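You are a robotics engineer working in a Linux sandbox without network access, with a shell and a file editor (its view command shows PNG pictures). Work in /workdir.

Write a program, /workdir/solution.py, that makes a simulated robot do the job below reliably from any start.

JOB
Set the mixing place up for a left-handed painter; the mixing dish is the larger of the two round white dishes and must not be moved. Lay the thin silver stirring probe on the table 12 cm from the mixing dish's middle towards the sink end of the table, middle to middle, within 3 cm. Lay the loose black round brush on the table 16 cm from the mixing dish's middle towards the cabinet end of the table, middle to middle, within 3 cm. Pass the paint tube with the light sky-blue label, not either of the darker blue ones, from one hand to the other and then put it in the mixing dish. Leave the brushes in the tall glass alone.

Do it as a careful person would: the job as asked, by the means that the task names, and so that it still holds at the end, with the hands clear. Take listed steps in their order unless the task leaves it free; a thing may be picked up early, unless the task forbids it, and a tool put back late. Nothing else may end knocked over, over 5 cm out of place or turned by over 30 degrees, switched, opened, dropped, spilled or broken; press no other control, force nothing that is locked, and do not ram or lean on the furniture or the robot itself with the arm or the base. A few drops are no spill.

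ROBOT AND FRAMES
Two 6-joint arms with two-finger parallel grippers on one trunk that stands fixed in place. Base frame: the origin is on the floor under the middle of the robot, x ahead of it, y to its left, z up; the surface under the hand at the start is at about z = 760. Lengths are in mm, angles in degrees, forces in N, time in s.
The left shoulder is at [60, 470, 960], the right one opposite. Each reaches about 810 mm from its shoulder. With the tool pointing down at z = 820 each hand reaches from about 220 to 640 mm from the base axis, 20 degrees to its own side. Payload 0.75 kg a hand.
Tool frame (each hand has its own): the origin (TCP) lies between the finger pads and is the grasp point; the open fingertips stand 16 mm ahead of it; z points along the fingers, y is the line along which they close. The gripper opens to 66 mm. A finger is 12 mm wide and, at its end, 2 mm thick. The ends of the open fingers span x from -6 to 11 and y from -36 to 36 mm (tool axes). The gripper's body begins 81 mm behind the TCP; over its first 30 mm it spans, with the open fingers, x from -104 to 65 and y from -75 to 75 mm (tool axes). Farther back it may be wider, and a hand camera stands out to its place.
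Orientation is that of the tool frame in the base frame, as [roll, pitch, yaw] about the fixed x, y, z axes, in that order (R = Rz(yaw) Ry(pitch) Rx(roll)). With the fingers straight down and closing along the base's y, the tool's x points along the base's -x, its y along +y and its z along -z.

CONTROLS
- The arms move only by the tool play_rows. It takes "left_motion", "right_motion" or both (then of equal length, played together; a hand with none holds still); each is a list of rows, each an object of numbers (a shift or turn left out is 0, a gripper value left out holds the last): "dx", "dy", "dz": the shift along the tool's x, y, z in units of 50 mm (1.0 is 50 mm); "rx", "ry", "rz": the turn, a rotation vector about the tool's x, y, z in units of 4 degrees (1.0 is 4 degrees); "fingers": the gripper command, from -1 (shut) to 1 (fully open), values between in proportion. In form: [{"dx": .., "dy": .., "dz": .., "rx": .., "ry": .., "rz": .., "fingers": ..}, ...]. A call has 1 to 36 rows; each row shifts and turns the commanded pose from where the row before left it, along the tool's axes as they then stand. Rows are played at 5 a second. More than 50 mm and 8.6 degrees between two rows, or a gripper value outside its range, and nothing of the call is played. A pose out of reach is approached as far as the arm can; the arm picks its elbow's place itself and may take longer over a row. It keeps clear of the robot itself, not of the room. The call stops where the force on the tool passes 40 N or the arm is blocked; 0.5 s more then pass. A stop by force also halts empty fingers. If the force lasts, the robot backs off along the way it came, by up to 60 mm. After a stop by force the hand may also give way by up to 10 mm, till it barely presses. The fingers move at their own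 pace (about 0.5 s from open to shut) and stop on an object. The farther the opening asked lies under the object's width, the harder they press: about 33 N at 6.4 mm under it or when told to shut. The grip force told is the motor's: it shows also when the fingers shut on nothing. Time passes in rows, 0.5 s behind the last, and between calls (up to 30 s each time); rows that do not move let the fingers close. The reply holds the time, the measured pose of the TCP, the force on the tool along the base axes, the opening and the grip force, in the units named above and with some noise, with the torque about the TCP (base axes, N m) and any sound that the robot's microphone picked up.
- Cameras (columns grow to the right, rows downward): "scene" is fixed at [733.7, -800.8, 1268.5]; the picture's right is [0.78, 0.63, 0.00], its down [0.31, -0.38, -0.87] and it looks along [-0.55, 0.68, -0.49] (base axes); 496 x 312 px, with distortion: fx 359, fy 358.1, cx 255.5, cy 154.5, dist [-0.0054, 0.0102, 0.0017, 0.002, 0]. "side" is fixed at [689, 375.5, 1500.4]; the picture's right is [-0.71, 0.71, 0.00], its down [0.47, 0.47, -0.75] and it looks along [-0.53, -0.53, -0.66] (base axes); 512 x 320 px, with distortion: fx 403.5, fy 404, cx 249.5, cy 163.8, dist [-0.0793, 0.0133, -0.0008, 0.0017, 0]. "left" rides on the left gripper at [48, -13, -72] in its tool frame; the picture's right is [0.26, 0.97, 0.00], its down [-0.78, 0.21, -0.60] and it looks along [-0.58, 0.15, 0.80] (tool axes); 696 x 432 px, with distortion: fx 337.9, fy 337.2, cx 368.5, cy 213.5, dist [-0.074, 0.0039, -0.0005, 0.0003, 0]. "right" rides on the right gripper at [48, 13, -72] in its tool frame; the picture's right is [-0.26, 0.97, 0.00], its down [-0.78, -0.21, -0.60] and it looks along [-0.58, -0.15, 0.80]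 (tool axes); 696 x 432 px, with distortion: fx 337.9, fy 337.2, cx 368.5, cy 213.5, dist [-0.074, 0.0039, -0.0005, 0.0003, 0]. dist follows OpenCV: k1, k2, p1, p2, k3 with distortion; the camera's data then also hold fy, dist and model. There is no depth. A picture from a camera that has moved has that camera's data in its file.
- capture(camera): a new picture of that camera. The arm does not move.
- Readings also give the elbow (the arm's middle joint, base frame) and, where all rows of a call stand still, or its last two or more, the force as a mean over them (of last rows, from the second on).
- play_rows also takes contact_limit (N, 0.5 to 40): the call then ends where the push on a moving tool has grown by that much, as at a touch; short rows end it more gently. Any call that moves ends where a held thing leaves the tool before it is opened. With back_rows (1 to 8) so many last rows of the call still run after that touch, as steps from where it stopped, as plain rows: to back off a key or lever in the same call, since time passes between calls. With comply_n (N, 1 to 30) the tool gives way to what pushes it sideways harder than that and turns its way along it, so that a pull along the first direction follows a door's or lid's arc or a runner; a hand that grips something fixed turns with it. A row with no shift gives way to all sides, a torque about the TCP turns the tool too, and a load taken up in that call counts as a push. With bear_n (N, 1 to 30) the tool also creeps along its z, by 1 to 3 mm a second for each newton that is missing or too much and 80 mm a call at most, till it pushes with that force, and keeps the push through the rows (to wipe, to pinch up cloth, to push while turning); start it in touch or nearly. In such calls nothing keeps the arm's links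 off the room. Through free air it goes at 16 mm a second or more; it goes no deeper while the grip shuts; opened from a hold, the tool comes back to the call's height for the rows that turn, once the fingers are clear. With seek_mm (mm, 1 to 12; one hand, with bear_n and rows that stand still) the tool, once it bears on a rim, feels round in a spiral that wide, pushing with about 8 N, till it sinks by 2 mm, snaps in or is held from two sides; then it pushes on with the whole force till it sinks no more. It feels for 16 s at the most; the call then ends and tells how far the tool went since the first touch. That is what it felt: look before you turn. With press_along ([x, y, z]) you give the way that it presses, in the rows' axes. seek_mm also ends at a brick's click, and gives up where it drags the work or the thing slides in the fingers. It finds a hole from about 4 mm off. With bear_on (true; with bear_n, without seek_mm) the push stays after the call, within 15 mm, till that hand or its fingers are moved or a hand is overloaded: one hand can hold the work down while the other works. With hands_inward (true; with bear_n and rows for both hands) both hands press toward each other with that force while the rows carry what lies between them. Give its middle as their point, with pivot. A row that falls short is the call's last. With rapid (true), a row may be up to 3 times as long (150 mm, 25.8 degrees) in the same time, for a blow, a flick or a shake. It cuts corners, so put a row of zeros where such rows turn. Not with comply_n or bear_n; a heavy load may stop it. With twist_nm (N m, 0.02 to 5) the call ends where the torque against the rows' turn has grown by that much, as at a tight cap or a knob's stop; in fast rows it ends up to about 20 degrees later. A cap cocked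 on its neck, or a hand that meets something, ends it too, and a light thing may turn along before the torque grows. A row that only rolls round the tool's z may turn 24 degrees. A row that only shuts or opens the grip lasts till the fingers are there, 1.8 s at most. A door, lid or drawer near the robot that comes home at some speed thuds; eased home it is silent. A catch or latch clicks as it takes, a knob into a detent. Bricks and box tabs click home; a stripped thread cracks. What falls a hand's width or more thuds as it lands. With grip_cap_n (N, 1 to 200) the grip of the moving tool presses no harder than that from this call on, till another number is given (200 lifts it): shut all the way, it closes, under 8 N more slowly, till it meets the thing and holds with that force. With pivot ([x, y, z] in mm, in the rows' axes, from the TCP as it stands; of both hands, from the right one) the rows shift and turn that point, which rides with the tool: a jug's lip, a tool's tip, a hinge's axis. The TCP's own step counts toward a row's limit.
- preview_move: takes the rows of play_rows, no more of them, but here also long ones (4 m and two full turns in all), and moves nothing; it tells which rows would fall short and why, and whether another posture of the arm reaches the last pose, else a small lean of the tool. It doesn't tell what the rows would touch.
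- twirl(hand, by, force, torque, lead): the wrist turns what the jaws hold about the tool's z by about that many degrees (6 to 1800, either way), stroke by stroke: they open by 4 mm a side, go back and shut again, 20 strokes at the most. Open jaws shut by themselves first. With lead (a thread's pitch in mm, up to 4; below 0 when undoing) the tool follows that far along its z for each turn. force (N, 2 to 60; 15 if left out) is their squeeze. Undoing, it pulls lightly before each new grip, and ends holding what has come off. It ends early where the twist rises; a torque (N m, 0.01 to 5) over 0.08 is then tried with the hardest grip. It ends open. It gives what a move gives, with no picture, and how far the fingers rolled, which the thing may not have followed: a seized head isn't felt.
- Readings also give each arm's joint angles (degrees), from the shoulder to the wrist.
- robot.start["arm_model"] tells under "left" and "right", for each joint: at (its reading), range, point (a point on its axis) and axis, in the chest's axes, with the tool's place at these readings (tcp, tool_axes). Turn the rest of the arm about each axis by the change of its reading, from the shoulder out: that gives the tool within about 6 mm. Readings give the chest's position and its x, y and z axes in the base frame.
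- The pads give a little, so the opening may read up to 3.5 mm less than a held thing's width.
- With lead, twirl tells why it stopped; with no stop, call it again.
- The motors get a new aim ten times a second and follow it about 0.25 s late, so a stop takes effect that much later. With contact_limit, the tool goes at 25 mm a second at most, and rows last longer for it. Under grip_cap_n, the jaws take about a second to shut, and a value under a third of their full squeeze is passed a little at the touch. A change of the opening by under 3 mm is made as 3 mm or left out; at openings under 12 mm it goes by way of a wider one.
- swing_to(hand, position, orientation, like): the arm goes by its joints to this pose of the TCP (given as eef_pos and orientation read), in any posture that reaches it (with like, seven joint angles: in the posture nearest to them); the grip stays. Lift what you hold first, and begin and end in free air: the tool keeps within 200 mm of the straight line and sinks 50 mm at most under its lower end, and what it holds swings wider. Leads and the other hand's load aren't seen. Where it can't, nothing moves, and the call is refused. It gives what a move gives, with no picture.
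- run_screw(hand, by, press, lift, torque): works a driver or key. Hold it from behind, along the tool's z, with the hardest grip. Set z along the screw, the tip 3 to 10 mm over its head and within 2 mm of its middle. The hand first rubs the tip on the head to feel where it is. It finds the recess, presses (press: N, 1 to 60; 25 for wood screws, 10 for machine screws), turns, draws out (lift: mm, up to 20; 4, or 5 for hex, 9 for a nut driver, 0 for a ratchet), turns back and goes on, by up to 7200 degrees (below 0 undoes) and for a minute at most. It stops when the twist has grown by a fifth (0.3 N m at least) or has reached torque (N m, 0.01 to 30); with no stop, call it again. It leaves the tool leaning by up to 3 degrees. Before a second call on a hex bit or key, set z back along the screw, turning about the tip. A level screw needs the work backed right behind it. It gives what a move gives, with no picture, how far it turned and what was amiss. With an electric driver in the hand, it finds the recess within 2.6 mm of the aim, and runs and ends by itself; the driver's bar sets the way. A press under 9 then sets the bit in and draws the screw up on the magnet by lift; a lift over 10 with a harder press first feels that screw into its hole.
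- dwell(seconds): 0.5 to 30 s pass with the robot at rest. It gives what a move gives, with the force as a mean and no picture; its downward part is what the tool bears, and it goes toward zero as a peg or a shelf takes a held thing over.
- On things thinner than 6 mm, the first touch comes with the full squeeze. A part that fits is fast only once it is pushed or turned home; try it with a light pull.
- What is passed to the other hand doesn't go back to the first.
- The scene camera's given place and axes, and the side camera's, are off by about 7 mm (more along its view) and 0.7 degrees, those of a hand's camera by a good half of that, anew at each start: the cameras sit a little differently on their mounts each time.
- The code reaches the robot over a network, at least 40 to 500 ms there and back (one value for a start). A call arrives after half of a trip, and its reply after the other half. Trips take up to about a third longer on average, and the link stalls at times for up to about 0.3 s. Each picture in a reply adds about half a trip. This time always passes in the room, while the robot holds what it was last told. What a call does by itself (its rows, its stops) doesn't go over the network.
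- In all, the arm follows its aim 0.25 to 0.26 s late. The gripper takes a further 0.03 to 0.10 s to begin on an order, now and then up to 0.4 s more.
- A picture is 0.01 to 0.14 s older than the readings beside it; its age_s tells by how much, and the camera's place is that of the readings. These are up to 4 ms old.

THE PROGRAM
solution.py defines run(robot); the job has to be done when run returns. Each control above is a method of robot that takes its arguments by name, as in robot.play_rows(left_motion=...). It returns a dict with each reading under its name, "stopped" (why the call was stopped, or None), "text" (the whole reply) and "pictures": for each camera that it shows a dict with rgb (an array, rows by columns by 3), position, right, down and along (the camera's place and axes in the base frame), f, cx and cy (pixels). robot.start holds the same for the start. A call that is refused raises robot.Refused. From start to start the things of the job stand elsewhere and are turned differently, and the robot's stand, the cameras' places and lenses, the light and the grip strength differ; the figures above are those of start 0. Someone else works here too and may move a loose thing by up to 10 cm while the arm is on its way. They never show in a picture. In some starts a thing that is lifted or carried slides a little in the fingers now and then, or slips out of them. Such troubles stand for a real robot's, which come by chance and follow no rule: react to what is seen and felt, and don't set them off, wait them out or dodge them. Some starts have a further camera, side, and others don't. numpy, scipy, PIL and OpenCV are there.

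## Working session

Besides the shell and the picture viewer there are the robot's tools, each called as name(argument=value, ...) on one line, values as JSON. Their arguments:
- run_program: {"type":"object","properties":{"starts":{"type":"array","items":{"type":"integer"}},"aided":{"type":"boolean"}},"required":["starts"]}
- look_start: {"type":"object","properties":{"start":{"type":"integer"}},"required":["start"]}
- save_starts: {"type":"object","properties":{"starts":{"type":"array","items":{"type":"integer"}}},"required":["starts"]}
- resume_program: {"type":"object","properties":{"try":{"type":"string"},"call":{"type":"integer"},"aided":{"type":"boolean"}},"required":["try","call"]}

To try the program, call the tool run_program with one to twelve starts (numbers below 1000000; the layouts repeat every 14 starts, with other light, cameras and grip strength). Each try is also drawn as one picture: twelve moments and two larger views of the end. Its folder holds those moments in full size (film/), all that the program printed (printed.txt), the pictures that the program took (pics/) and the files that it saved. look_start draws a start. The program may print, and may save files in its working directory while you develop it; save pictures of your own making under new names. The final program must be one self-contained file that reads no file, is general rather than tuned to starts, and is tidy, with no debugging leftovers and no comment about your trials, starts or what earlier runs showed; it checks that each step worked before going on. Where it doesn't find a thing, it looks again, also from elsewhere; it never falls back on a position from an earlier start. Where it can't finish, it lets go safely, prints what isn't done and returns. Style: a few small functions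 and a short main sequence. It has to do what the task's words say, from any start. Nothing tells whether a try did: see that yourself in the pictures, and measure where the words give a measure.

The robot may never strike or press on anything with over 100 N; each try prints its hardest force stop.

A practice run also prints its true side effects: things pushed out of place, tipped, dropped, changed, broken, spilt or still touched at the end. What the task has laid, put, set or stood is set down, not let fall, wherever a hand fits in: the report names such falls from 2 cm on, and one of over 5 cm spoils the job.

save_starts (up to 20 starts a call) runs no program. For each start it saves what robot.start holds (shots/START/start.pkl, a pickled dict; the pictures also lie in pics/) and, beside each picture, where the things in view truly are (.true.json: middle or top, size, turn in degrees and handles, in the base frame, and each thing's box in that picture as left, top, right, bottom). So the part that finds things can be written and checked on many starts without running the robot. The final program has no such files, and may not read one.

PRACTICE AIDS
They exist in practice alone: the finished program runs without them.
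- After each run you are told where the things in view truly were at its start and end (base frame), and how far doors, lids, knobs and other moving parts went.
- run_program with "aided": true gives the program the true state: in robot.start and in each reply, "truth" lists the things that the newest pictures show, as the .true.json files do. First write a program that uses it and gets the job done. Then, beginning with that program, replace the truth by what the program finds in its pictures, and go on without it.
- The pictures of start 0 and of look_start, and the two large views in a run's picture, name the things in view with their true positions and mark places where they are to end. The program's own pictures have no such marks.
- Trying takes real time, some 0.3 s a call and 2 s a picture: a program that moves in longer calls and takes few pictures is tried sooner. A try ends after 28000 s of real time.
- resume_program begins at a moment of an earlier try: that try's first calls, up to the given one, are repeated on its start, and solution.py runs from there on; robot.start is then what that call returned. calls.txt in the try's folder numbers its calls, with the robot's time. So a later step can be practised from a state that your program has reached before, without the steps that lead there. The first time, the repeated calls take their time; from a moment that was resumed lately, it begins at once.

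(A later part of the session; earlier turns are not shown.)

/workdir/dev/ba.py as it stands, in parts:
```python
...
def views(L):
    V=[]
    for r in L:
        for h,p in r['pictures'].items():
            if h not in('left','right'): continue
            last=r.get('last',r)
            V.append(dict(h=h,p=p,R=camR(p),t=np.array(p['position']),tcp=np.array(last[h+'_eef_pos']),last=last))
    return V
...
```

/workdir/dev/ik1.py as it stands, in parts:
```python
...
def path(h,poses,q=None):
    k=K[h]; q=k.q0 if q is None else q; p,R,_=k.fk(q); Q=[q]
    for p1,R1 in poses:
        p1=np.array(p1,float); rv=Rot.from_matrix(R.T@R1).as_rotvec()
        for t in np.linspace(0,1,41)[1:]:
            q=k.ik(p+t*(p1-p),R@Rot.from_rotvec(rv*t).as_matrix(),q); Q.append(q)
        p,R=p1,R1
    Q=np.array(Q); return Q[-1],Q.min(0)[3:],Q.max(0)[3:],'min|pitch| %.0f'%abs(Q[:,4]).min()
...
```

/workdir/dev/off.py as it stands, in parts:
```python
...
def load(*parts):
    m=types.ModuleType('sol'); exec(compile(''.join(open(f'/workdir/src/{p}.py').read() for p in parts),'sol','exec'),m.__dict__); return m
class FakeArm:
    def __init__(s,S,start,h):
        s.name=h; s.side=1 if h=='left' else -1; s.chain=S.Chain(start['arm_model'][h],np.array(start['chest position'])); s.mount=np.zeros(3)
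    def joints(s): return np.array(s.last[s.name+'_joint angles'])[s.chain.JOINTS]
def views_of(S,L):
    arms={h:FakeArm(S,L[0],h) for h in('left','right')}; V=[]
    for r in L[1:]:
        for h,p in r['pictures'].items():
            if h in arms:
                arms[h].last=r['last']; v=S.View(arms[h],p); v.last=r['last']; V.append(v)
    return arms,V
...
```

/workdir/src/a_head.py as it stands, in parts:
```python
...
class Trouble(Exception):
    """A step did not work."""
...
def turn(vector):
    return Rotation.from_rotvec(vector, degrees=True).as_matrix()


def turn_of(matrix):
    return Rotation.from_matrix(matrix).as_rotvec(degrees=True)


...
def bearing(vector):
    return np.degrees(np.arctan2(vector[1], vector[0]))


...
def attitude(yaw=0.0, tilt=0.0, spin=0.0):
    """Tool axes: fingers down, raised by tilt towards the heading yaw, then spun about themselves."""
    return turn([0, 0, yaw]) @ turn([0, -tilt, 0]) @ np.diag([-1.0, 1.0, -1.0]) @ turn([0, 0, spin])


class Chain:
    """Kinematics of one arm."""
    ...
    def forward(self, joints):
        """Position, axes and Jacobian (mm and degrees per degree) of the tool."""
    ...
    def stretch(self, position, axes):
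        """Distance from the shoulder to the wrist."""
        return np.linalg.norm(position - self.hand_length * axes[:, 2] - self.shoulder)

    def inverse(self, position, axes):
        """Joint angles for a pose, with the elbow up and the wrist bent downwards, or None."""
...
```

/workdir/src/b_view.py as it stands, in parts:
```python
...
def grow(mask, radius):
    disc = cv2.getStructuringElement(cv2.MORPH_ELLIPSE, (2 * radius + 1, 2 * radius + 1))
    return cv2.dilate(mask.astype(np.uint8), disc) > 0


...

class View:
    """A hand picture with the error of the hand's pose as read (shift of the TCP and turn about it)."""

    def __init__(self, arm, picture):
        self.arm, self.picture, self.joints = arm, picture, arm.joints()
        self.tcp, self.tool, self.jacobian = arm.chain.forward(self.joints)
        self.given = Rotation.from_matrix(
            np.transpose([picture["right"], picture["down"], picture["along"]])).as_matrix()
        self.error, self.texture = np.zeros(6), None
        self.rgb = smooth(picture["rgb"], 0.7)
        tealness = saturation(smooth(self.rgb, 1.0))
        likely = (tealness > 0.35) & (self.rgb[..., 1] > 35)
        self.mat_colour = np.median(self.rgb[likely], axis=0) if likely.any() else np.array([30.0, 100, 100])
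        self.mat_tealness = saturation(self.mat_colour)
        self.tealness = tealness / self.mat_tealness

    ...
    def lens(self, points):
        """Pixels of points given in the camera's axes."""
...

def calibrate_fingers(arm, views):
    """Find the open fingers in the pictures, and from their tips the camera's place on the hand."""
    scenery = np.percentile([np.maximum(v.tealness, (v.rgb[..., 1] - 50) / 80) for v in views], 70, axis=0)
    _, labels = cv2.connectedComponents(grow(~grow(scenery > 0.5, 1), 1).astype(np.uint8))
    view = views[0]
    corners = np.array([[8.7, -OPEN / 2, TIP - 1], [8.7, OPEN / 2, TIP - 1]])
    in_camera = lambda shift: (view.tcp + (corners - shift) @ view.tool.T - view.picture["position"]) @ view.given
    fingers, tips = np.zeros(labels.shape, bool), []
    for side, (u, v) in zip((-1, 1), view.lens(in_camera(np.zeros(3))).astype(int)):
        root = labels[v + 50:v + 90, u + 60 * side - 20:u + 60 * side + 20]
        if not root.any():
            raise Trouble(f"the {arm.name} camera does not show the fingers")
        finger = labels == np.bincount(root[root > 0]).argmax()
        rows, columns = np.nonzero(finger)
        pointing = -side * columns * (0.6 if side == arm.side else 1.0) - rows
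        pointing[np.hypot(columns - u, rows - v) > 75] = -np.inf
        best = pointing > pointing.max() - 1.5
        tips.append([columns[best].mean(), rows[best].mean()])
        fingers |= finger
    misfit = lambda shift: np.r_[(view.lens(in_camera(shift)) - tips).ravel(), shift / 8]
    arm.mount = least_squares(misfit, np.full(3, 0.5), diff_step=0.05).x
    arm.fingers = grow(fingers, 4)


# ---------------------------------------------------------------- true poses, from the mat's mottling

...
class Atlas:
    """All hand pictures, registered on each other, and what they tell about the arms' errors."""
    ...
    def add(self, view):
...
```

View /workdir/view/a.png

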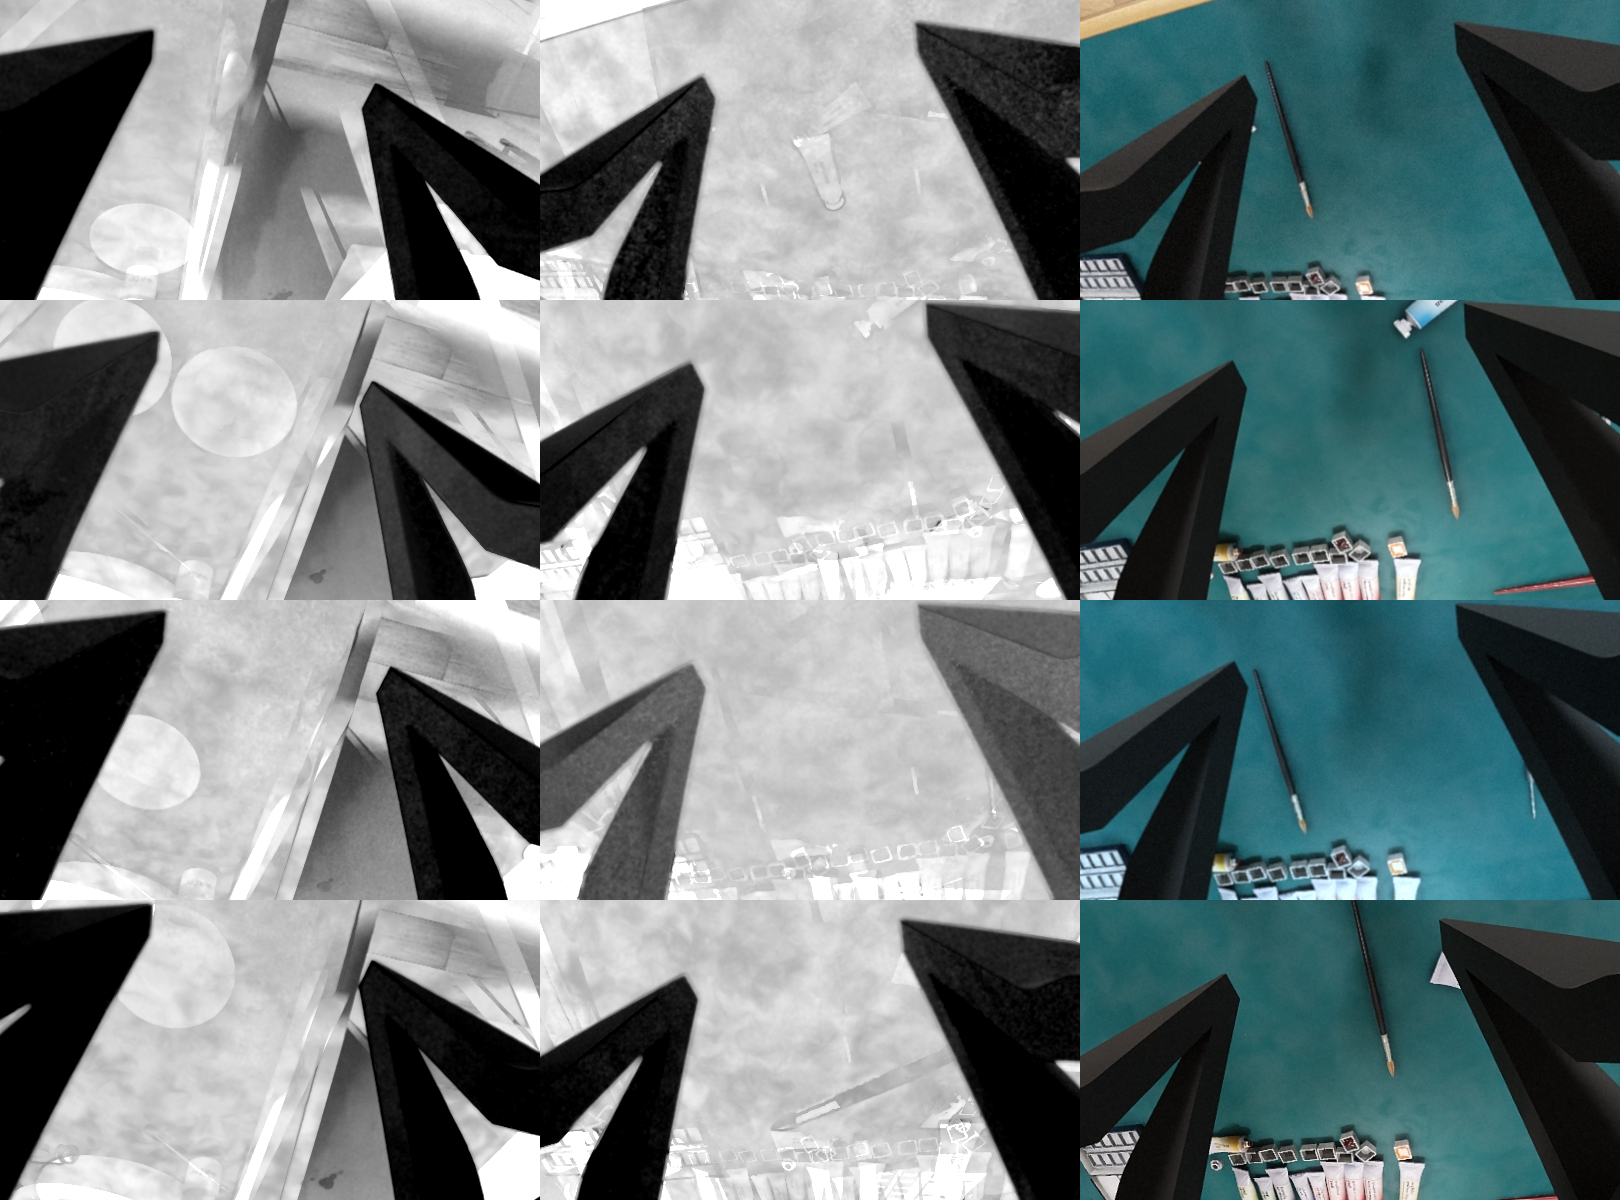

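```bash
cd /workdir; python - <<'E'
s=open('src/b_view.py').read()
a=s.index('def calibrate_fingers'); b=s.index('# ---------------------------------------------------------------- true poses')
new='''def calibrate_fingers(arm, views):
    """Find the open fingers in the pictures, and from their tips the camera's place on the hand."""
    scenery = np.percentile([np.maximum(v.tealness, (v.rgb[..., 1] - 50) / 80) for v in views], 70, axis=0)
    view = views[0]
    corners = np.array([[8.7, -OPEN / 2, TIP - 1], [8.7, OPEN / 2, TIP - 1]])
    in_camera = lambda shift: (view.tcp + (corners - shift) @ view.tool.T - view.picture["position"]) @ view.given
    fingers, tips = np.zeros(scenery.shape, bool), []
    for side, (u, v) in zip((-1, 1), view.lens(in_camera(np.zeros(3))).astype(int)):
        root = np.s_[v + 40:v + 90, u + 60 * side - 25:u + 60 * side + 25]
        shade = np.percentile(scenery[root], 40)
        labels = cv2.connectedComponents(grow(~grow(scenery > 0.6 * max(shade, 0) + 0.45, 1), 1).astype(np.uint8))[1]
        finger = labels == np.bincount(labels[root].ravel(), labels[root].ravel() > 0).argmax()
        rows, columns = np.nonzero(finger)
        pointing = -side * columns * (0.6 if side == arm.side else 1.0) - rows
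        pointing[np.hypot(columns - u, rows - v) > 75] = -np.inf
        best = pointing >= pointing.max() - 1.5
        tips.append([columns[best].mean(), rows[best].mean()])
        fingers |= finger
    misfit = lambda shift: np.r_[(view.lens(in_camera(shift)) - tips).ravel(), shift / 8]
    fit = least_squares(misfit, np.full(3, 0.5), diff_step=0.05)
    arm.mount, arm.fingers = fit.x, grow(fingers, 4)
    return np.abs(fit.fun).max() < 6 and np.abs(fit.x).max() < 10


'''
open('src/b_view.py','w').write(s[:a]+new+s[b:])
E
cat > dev/f3.py <<'E'
import sys; sys.path.insert(0,'dev')
from off import *
S=load('a_head','b_view')
for st in (3,8,9,16):
    L=pickle.load(open(f'runs/005_start{st}/log.pkl','rb')); arms,V=views_of(S,L)
    for a in arms.values():
        vs=[v for v in V if v.arm is a]; o=[]
        for k in (0,2,4): ok=S.calibrate_fingers(a,vs[k:k+4]); o.append((ok,a.mount))
        print(st,a.name,*o)
E
python dev/f3.py; cat dev/summ.py; python - <<'E'
import json,glob
for st in range(14):
    T={t['name']:t for f in glob.glob(f'/workdir/shots/{st}/pics/*.true.json') for t in json.load(open(f))['things']}
    if st==0:
        for k,t in T.items(): print(k,t.get('centre'),t.get('size'))
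E
```

```text
3 left (np.True_, array([3.7, 1.7, 0.5])) (np.True_, array([3.1, 1. , 0.8])) (np.True_, array([2.3, 1.4, 1.6]))
3 right (np.True_, array([ 2.2,  0.6, -3.7])) (np.True_, array([ 2.6, -0.4, -3.5])) (np.True_, array([ 3.1, -0.5, -3.1]))
8 left (np.True_, array([ 5.1,  1.7, -2.8])) (np.True_, array([ 5.5,  0.3, -2.9])) (np.True_, array([ 5. ,  1.6, -1.7]))
8 right (np.True_, array([-5.2, -0.5,  2.7])) (np.True_, array([-5. , -2.1,  3. ])) (np.True_, array([-5.1, -1.9,  2.8]))
9 left (np.True_, array([-3. , -0.2, -0.3])) (np.True_, array([-2.7, -0.7,  0.2])) (np.True_, array([-2.7, -0.5,  0.5]))
9 right (np.True_, array([-3.1,  1.4, -0.1])) (np.True_, array([-4. , -0.5, -0.5])) (np.True_, array([-3.3, -0.4,  0.1]))
16 left (np.False_, array([  0.1,   7.3, -18.2])) (np.True_, array([-0.9,  3.3, -3.9])) (np.True_, array([-1.8,  4.2, -2.4]))
16 right (np.True_, array([ 0.2,  4.3, -0.7])) (np.True_, array([ 0.9,  4.9, -1.3])) (np.True_, array([ 0.1,  2.8, -0.8]))
import pickle, json, glob, sys
for i in range(20):
    s=pickle.load(open(f'shots/{i}/start.pkl','rb'))
    th={}
    for f in glob.glob(f'shots/{i}/pics/*.true.json'):
        for t in json.load(open(f))['things']: th[t['name']]=t
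    print('==',i,list(s['pictures']), 'L',s['left_eef_pos'],s['left_orientation'],'R',s['right_eef_pos'],s['right_orientation'], s['chest position'], s['arm_model']['left']['point'][1], s['arm_model']['right']['point'][1])
    print('   scene',s['pictures']['scene']['position'],s['pictures']['scene']['along'],s['pictures']['scene']['rgb'].shape, s['pictures']['left']['rgb'].shape, s['pictures']['left']['f'])
    for n,t in th.items():
        if 'half pan' in n: continue
        print('   ',n,t.get('centre'),t.get('size'),t.get('yaw'),t.get('tilt'), '' if 'size' in t else t)
stirring probe [365.0, -151.0, 764.0] [140.0, 6.0, 7.0]
painting table [600.0, -500.0, 380.0] [1500.0, 800.0, 760.0]
round brush [334.0, -480.0, 764.0] [182.0, 8.0, 8.0]
cerulean blue tube [479.0, -298.0, 768.0] [29.0, 19.0, 77.0]
mixing dish [326.0, -37.0, 773.0] [104.0, 101.0, 25.0]
cerulean blue tube cap [515.0, -306.0, 770.0] [16.0, 16.0, 8.0]
quinacridone gold half pan [548.0, -440.0, 765.0] [19.0, 16.0, 10.0]
arylide yellow deep half pan [567.0, -383.0, 765.0] [19.0, 16.0, 10.0]
quinacridone burnt orange half pan [564.0, -425.0, 765.0] [19.0, 16.0, 10.0]
naphthol red half pan [558.0, -470.0, 765.0] [19.0, 16.0, 10.0]
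quinacridone red half pan [566.0, -450.0, 765.0] [19.0, 16.0, 10.0]
alizarin crimson half pan [558.0, -491.0, 765.0] [19.0, 16.0, 10.0]
ultramarine blue half pan [557.0, -518.0, 765.0] [19.0, 16.0, 10.0]
french ultramarine half pan [553.0, -542.0, 765.0] [19.0, 16.0, 10.0]
quinacridone gold tube [534.0, -594.0, 766.0] [29.0, 19.0, 77.0]
sap green half pan [555.0, -562.0, 765.0] [19.0, 16.0, 10.0]
```

```bash
cd /workdir; python - <<'E'
s=open('src/b_view.py').read()
s=s.replace('''        self.tcp, self.tool, self.jacobian = arm.chain.forward(self.joints)
''','''        self.tcp, self.tool = arm.read_pose()
        self.jacobian = arm.chain.forward(self.joints)[2]
''')
open('src/b_view.py','w').write(s)
s=open('dev/off.py').read()
s=s.replace('''def views_of''','''    def read_pose(s):
        from scipy.spatial.transform import Rotation
        return np.array(s.last[s.name+'_eef_pos']),Rotation.from_euler('xyz',s.last[s.name+'_orientation'],degrees=True).as_matrix()
def views_of''')
open('dev/off.py','w').write(s)
E
python dev/f3.py
cat > src/d_arm.py <<'E'
# ---------------------------------------------------------------- arms

class Arm:
    """One arm, moved to true poses."""

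    def __init__(self, robot, name, atlas, readings):
        self.robot, self.name, self.atlas, self.readings = robot, name, atlas, readings
        self.side = 1 if name == "left" else -1
        self.chain = Chain(robot.start["arm_model"][name], np.array(robot.start["chest position"]))
        self.mount, self.fingers = np.zeros(3), None

    def read(self, key):
        return np.array(self.readings[f"{self.name}_{key}"], float)

    def joints(self):
        return self.read("joint angles")[Chain.JOINTS]

    def read_pose(self):
        return self.read("eef_pos"), Rotation.from_euler("xyz", self.read("orientation"), degrees=True).as_matrix()

    def pose(self):
        (position, axes), error = self.read_pose(), self.atlas.error(self, self.joints())
        return position + error[:3], turn(error[3:]) @ axes

    def reaches(self, position, axes):
        return self.chain.inverse(position, axes) is not None

    def rows(self, position, axes, step=45.0, swivel=8.0):
        """Rows along a straight line, on which the wrist turns the way that its joints allow."""
        start, first = self.read_pose()
        now, goal = self.joints(), self.chain.inverse(position, axes)
        if goal is None:
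            raise Trouble(f"the {self.name} hand cannot reach {np.round(position)}")
        error = self.atlas.error(self, goal)
        position, axes = position - error[:3], turn(-error[3:]) @ axes
        natural = lambda part: self.chain.forward(now + part * (goal - now))[1]
        early, late = turn_of(first @ natural(0).T), turn_of(axes @ natural(1).T)
        count = int(np.linalg.norm(position - start) / step) + 1
        while True:
            path = [turn(early + part * (late - early)) @ natural(part) for part in np.linspace(0, 1, count + 1)]
            turns = np.array([turn_of(a.T @ b) for a, b in zip(path, path[1:])])
            sharpest = np.linalg.norm(turns, axis=1).max()
            if sharpest <= swivel:
                break
            count = int(count * sharpest / swivel) + 1
        shifts = [(position - start) @ frame / count for frame in path[:-1]]
        return [dict(zip(("dx", "dy", "dz", "rx", "ry", "rz"), map(float, np.r_[shift / 50, spin / 4])))
                for shift, spin in zip(shifts, turns)]

    def play(self, rows, **options):
        """Play rows; returns why they were stopped, if they were."""
        for first in range(0, len(rows), 36):
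            self.readings.update(self.robot.play_rows(**{f"{self.name}_motion": rows[first:first + 36]}, **options))
            if self.readings["stopped"]:
                return self.readings["stopped"]
        return None

    def miss(self, position, axes):
        now, now_axes = self.pose()
        return max(np.linalg.norm(position - now), 2 * np.linalg.norm(turn_of(axes @ now_axes.T)))

    def move(self, position, axes, within=20.0, step=45.0):
        """Go to a pose, and correct for the arm's trailing until it is near enough."""
        for _ in range(4):
            stopped = self.play(self.rows(position, axes, step))
            if stopped:
                raise Trouble(f"the {self.name} hand was stopped: {stopped}")
            if self.miss(position, axes) < within:
                return
        if self.miss(position, axes) > within + 8:
            raise Trouble(f"the {self.name} hand does not get to {np.round(position)}")

    def open(self, gap, **options):
        self.play([{"fingers": 2 * gap / OPEN - 1}], **options)

    def snap(self):
        return View(self, self.robot.capture(camera=self.name)["pictures"][self.name])


E
cat > dev/hook.py <<'E'


# ---- dev hook
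import pickle as _pickle, time as _time, traceback as _tb
np.set_printoptions(precision=1, suppress=True, linewidth=200)
class _Spy:
    def __init__(s, robot): s.r = robot; s.start = robot.start; s.Refused = robot.Refused; s.log = [robot.start]; s.last = robot.start; s.calls = []
    def capture(s, **k):
        c = s.r.capture(**k); c['last'] = {a: b for a, b in s.last.items() if a != 'pictures'}; s.log.append(c); return c
    def __getattr__(s, n):
        def f(**k):
            r = getattr(s.r, n)(**k)
            if 'left_eef_pos' in r: s.last = r
            s.calls.append((n, k, {a: b for a, b in r.items() if a != 'pictures'}, len(s.log)))
            return r
        return f
_run = run
def run(robot):
    spy = _Spy(robot); t = _time.process_time()
    try: _run(spy)
    except Exception: print(_tb.format_exc())
    print('cpu', round(_time.process_time() - t), 'pics', len(spy.log) - 1, 'calls', len(spy.calls), 't', spy.last['t'])
    _pickle.dump(spy.log, open('log.pkl', 'wb')); _pickle.dump(spy.calls, open('calls.pkl', 'wb'))
E
cat > dev/collect.py <<'E'
def look_pose(arm, point, yaw, tilt, distance):
    axes = attitude(yaw, tilt)
    camera = np.array([48.0, -13.0 * arm.side, -72.0])
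    ray = np.array([-8.0, 0, TIP]) - camera
    return np.r_[point[:2], TABLE] - axes @ (camera + ray * distance / np.linalg.norm(ray)), axes

def run(robot):
    atlas, readings = Atlas(), dict(robot.start)
    left, right = (Arm(robot, n, atlas, readings) for n in ("left", "right"))
    T = {t['name']: t for t in robot.start['truth']}
    def survey(arm, poses):
        vs = []
        for x, y, z, yaw, tilt in poses:
            arm.move(np.array([x, y, z], float), attitude(yaw, tilt), within=30); vs.append(arm.snap())
        print(calibrate_fingers(arm, vs), arm.mount)
        for v in vs: atlas.add(v)
    survey(left, [(300, 110, 960, 0, -15), (280, 0, 930, 0, -5), (290, 60, 960, -45, -10), (300, 160, 960, -60, -15)])
    left.move(np.array([300., 330, 1020]), attitude(), within=30)
    survey(right, [(320, -590, 1000, 0, -20), (320, -460, 1000, 0, -20), (320, -330, 1000, 0, -20), (310, -200, 1000, 0, -15), (290, -90, 960, 45, -10)])
    for name in ("mixing dish", "stirring probe", "round brush", "cerulean blue tube"):
        if name not in T: print('no', name); continue
        c = np.array(T[name]['centre']); yaw = 0
        if 'tube' in name:
            if 'cerulean blue tube cap' not in T: continue
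            yaw = bearing(np.array(T['cerulean blue tube cap']['centre']) - c); yaw = (yaw + 90) % 180 - 90
        if 'dish' in name: yaw = 55
        for tilt in (-15, 0, 10, 20):
            p, a = look_pose(right, c, yaw, tilt, 250)
            if right.reaches(p, a): break
        else: print('cannot look', name); continue
        try:
            right.move(p, a); atlas.add(right.snap())
            if 'dish' not in name:
                p = np.r_[c[:2], 820]; a = attitude(yaw)
                rows = right.rows(p, a); txt = robot.preview_move(right_motion=rows)['text']; print(name, p, yaw, txt[:200])
                if 'short' in txt and 'would fall' in txt: continue
                right.move(p, a, within=6); atlas.add(right.snap())
                right.move(p + 80 * UP, a)
        except Trouble as e: print(name, e)
E
cat > build.sh <<'E'
#!/bin/bash
# usage: build.sh [final|dev|<file>]
cd /workdir
case "$1" in
 final) cat src/*.py > solution.py;;
 dev) cat src/*.py dev/hook.py > solution.py;;
 *) cat src/*.py "$1" dev/hook.py > solution.py;;
esac
python -c "import ast;ast.parse(open('solution.py').read())"
E
chmod +x build.sh; ./build.sh dev/collect.py
python - <<'E'
import sys; sys.path.insert(0,'/workdir/dev')
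from off import *
S=load('a_head','b_view')
st=pickle.load(open('/workdir/shots/0/start.pkl','rb'))
C={h:S.Chain(st['arm_model'][h],np.array(st['chest position'])) for h in('left','right')}
print(C['left'].limits.T)
for h,P in (('left',[(300, 110, 960, 0, -15,0), (280, 0, 930, 0, -5,0), (290, 60, 960, -45, -10,0), (300, 160, 960, -60, -15,0),(300,330,1020,0,0,0),(350,0,900,-90,60,180),(350,0,900,-90,90,180),(350,0,900,-90,45,180),(350,0,900,-90,60,0)]),('right',[(320, -590, 1000, 0, -20,0), (320, -460, 1000, 0, -20,0), (320, -330, 1000, 0, -20,0), (310, -200, 1000, 0, -15,0), (290, -90, 960, 45, -10,0),(350,0,900,90,90,0),(350,0,900,90,80,0),(350,0,900,90,70,0)])):
    for p in P:
        t=time.time(); q=C[h].inverse(np.array(p[:3],float),S.attitude(*p[3:])); print(h,p,q,round(C[h].stretch(np.array(p[:3],float),S.attitude(*p[3:]))),round(time.time()-t,4))
E
```

```text
3 left (np.True_, array([3.3, 2. , 0.7])) (np.True_, array([3.2, 1.2, 1.2])) (np.True_, array([2.4, 1.5, 2. ]))
3 right (np.True_, array([ 2.2,  0.7, -3.5])) (np.True_, array([ 2.8, -0.6, -3.4])) (np.True_, array([ 3. ,  0.1, -3.1]))
8 left (np.True_, array([ 5.1,  1.9, -2.5])) (np.True_, array([ 5.7,  0.2, -2.9])) (np.True_, array([ 4.9,  1.6, -1.8]))
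8 right (np.True_, array([-5.3, -0.5,  2.9])) (np.True_, array([-5.2, -1.9,  2.8])) (np.True_, array([-5.1, -1.6,  3.2]))
9 left (np.True_, array([-2.9, -0.3, -0.1])) (np.True_, array([-2.7, -0.7,  0. ])) (np.True_, array([-2.5, -0.4,  0.5]))
9 right (np.True_, array([-3. ,  1.7, -0.2])) (np.True_, array([-4.3, -0.4, -0.8])) (np.True_, array([-3.5, -0.3,  0. ]))
16 left (np.False_, array([  0.2,   7.2, -18.3])) (np.True_, array([-0.9,  3.1, -4.3])) (np.True_, array([-1.5,  4. , -2.1]))
16 right (np.True_, array([ 0.3,  4.4, -0.8])) (np.True_, array([ 1. ,  4.7, -1.4])) (np.True_, array([ 0.4,  2.9, -0.9]))
[[-175. -104.    2. -175. -105. -175.]
 [ 175.   70.  178.  175.  126.  175.]]
left (300, 110, 960, 0, -15, 0) [51.  22.5 79.4 11.6 87.8 49.5] 502 0.0098
left (280, 0, 930, 0, -5, 0) [63.2 37.1 59.5  4.5 85.7 62.7] 553 0.0103
left (290, 60, 960, -45, -10, 0) [59.6 30.9 64.9  2.5 94.  14.6] 541 0.0099
left (300, 160, 960, -60, -15, 0) [53.2 18.6 85.3 -1.8 91.  -6.7] 483 0.0101
left (300, 330, 1020, 0, 0, 0) [ 30.2 -14.7 113.5   0.   81.3  30.2] 380 0.0096
left (350, 0, 900, -90, 60, 180) [ 45.7  27.4 104.3  93.7  37.3  59.4] 417 0.0092
left (350, 0, 900, -90, 90, 180) [ 43.   39.4 108.4 128.3  68.8  24.7] 401 0.0091
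left (350, 0, 900, -90, 45, 180) [48.6 26.1 96.5 56.6 34.1 96.5] 446 0.01
left (350, 0, 900, -90, 60, 0) [  45.7   27.3  104.3   93.5   37.3 -120.5] 417 0.0097
right (320, -590, 1000, 0, -20, 0) [-20.1  -0.2 104.2  -6.8  94.9 -19.6] 417 0.0101
right (320, -460, 1000, 0, -20, 0) [  1.8  -4.  108.7   0.6  95.4   1.7] 400 0.0098
right (320, -330, 1000, 0, -20, 0) [ 23.1   1.1 102.6   7.8  94.8  22.5] 423 0.0096
right (310, -200, 1000, 0, -15, 0) [41.8  9.8 90.3 10.  91.2 41. ] 467 0.0103
right (290, -90, 960, 45, -10, 0) [57.8 25.3 74.1  2.2 90.4 12.6] 517 0.0099
right (350, 0, 900, 90, 90, 0) [  43.    39.4  108.4  128.3   68.7 -155.3] 401 0.0096
right (350, 0, 900, 90, 80, 0) [  43.3   34.3  108.8  121.3   56.9 -148.6] 399 0.0096
right (350, 0, 900, 90, 70, 0) [  44.2   30.1  107.4  110.5   45.9 -137.7] 405 0.009
```

```bash
cd /workdir; python - <<'E'
s=open('src/b_view.py').read()
s=s.replace('''        self.tcp, self.tool = arm.read_pose()
        self.jacobian = arm.chain.forward(self.joints)[2]
        self.given = Rotation.from_matrix(
            np.transpose([picture["right"], picture["down"], picture["along"]])).as_matrix()
''','''        self.jacobian, self.given = arm.chain.forward(self.joints)[2], camera_axes(picture)
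        self.tool = self.given @ arm.camera_axes.T
        self.tcp = picture["position"] - self.tool @ arm.camera_place
''')
s=s.replace('''class View:''','''def camera_axes(picture):
    return Rotation.from_matrix(np.transpose([picture["right"], picture["down"], picture["along"]])).as_matrix()


class View:''')
s=s.replace('''    in_camera = lambda shift: (view.tcp + (corners - shift) @ view.tool.T - view.picture["position"]) @ view.given
''','''    in_camera = lambda shift: (corners - shift - arm.camera_place) @ arm.camera_axes
''')
open('src/b_view.py','w').write(s)
s=open('src/d_arm.py').read()
s=s.replace('''        self.mount, self.fingers = np.zeros(3), None
''','''        picture, (position, axes) = robot.start["pictures"][name], self.read_pose()
        self.camera_place, self.camera_axes = (picture["position"] - position) @ axes, axes.T @ camera_axes(picture)
        self.mount, self.fingers = np.zeros(3), None
''')
open('src/d_arm.py','w').write(s)
s=open('dev/off.py').read()
s=s.replace('''s.mount=np.zeros(3)
''','''s.mount=np.zeros(3)
    def setup(s,S,start):
        s.last=start; p=start['pictures'][s.name]; pos,ax=s.read_pose(); s.camera_place=(p['position']-pos)@ax; s.camera_axes=ax.T@S.camera_axes(p); return s
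''').replace("FakeArm(S,L[0],h) for","FakeArm(S,L[0],h).setup(S,L[0]) for")
open('dev/off.py','w').write(s)
E
python dev/f3.py; python - <<'E'
import sys; sys.path.insert(0,'/workdir/dev')
from off import *
S=load('a_head','b_view')
for i in range(0,20,3):
    st=pickle.load(open(f'/workdir/shots/{i}/start.pkl','rb'))
    print(i,[ (FakeArm(S,st,h).setup(S,st).camera_place,FakeArm(S,st,h).setup(S,st).camera_axes[:,2].round(2).tolist(),st['pictures'][h]['f']) for h in('left','right')])
E
./build.sh dev/collect.py
```

```text
3 left (np.True_, array([3.2, 1.4, 0.8])) (np.True_, array([3.2, 1.4, 1.4])) (np.True_, array([3.1, 1.1, 2.1]))
3 right (np.True_, array([ 2.8,  0.1, -2.7])) (np.True_, array([ 3. ,  0.1, -2.9])) (np.True_, array([ 3. ,  0. , -3.1]))
8 left (np.True_, array([ 4.9,  0.6, -2.7])) (np.True_, array([ 5. ,  0.7, -3. ])) (np.True_, array([ 4.9,  0.3, -2.2]))
8 right (np.True_, array([-5. , -1.4,  3.3])) (np.True_, array([-5. , -1.5,  3.6])) (np.True_, array([-5.1, -1.6,  3.6]))
9 left (np.True_, array([-2.7, -1. , -0.2])) (np.True_, array([-2.7, -1.1, -0. ])) (np.True_, array([-2.6, -1.3,  0.4]))
9 right (np.True_, array([-3.2,  0.4,  0.4])) (np.True_, array([-3. ,  0.5,  0.2])) (np.True_, array([-3.4,  0.3,  0.1]))
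16 left (np.False_, array([  0.7,   6.4, -18.5])) (np.True_, array([-0.9,  3.2, -4. ])) (np.True_, array([-1.1,  3.2, -2.6]))
16 right (np.True_, array([ 1.1,  3.5, -0.7])) (np.True_, array([ 1.2,  3.7, -0.9])) (np.True_, array([ 0.9,  3.5, -1.1]))
0 [(array([ 48.9, -12.9, -72. ]), [-0.58, 0.15, 0.8], 337.9), (array([ 48.9,  12.3, -72.7]), [-0.58, -0.15, 0.8], 337.9)]
3 [(array([ 48.5, -12.9, -72.4]), [-0.58, 0.15, 0.8], 337.9), (array([ 48.4,  12.4, -72.9]), [-0.57, -0.15, 0.8], 337.9)]
6 [(array([ 48.9, -12.4, -72.6]), [-0.58, 0.15, 0.8], 337.9), (array([ 48.7,  12.5, -72.8]), [-0.58, -0.15, 0.8], 337.9)]
9 [(array([ 48.6, -12.8, -72.2]), [-0.58, 0.15, 0.8], 337.9), (array([ 48.1,  12. , -73. ]), [-0.58, -0.15, 0.8], 337.9)]
12 [(array([ 48.8, -13.2, -72.2]), [-0.58, 0.15, 0.8], 337.9), (array([ 48.1,  12.3, -72.4]), [-0.58, -0.15, 0.8], 337.9)]
15 [(array([ 48.2, -12.4, -72.5]), [-0.58, 0.15, 0.8], 337.9), (array([ 48.3,  13.2, -72.7]), [-0.58, -0.16, 0.8], 337.9)]
18 [(array([ 48.3, -12.9, -72.4]), [-0.58, 0.15, 0.8], 337.9), (array([ 47.3,  12.9, -72. ]), [-0.58, -0.15, 0.8], 337.9)]
```

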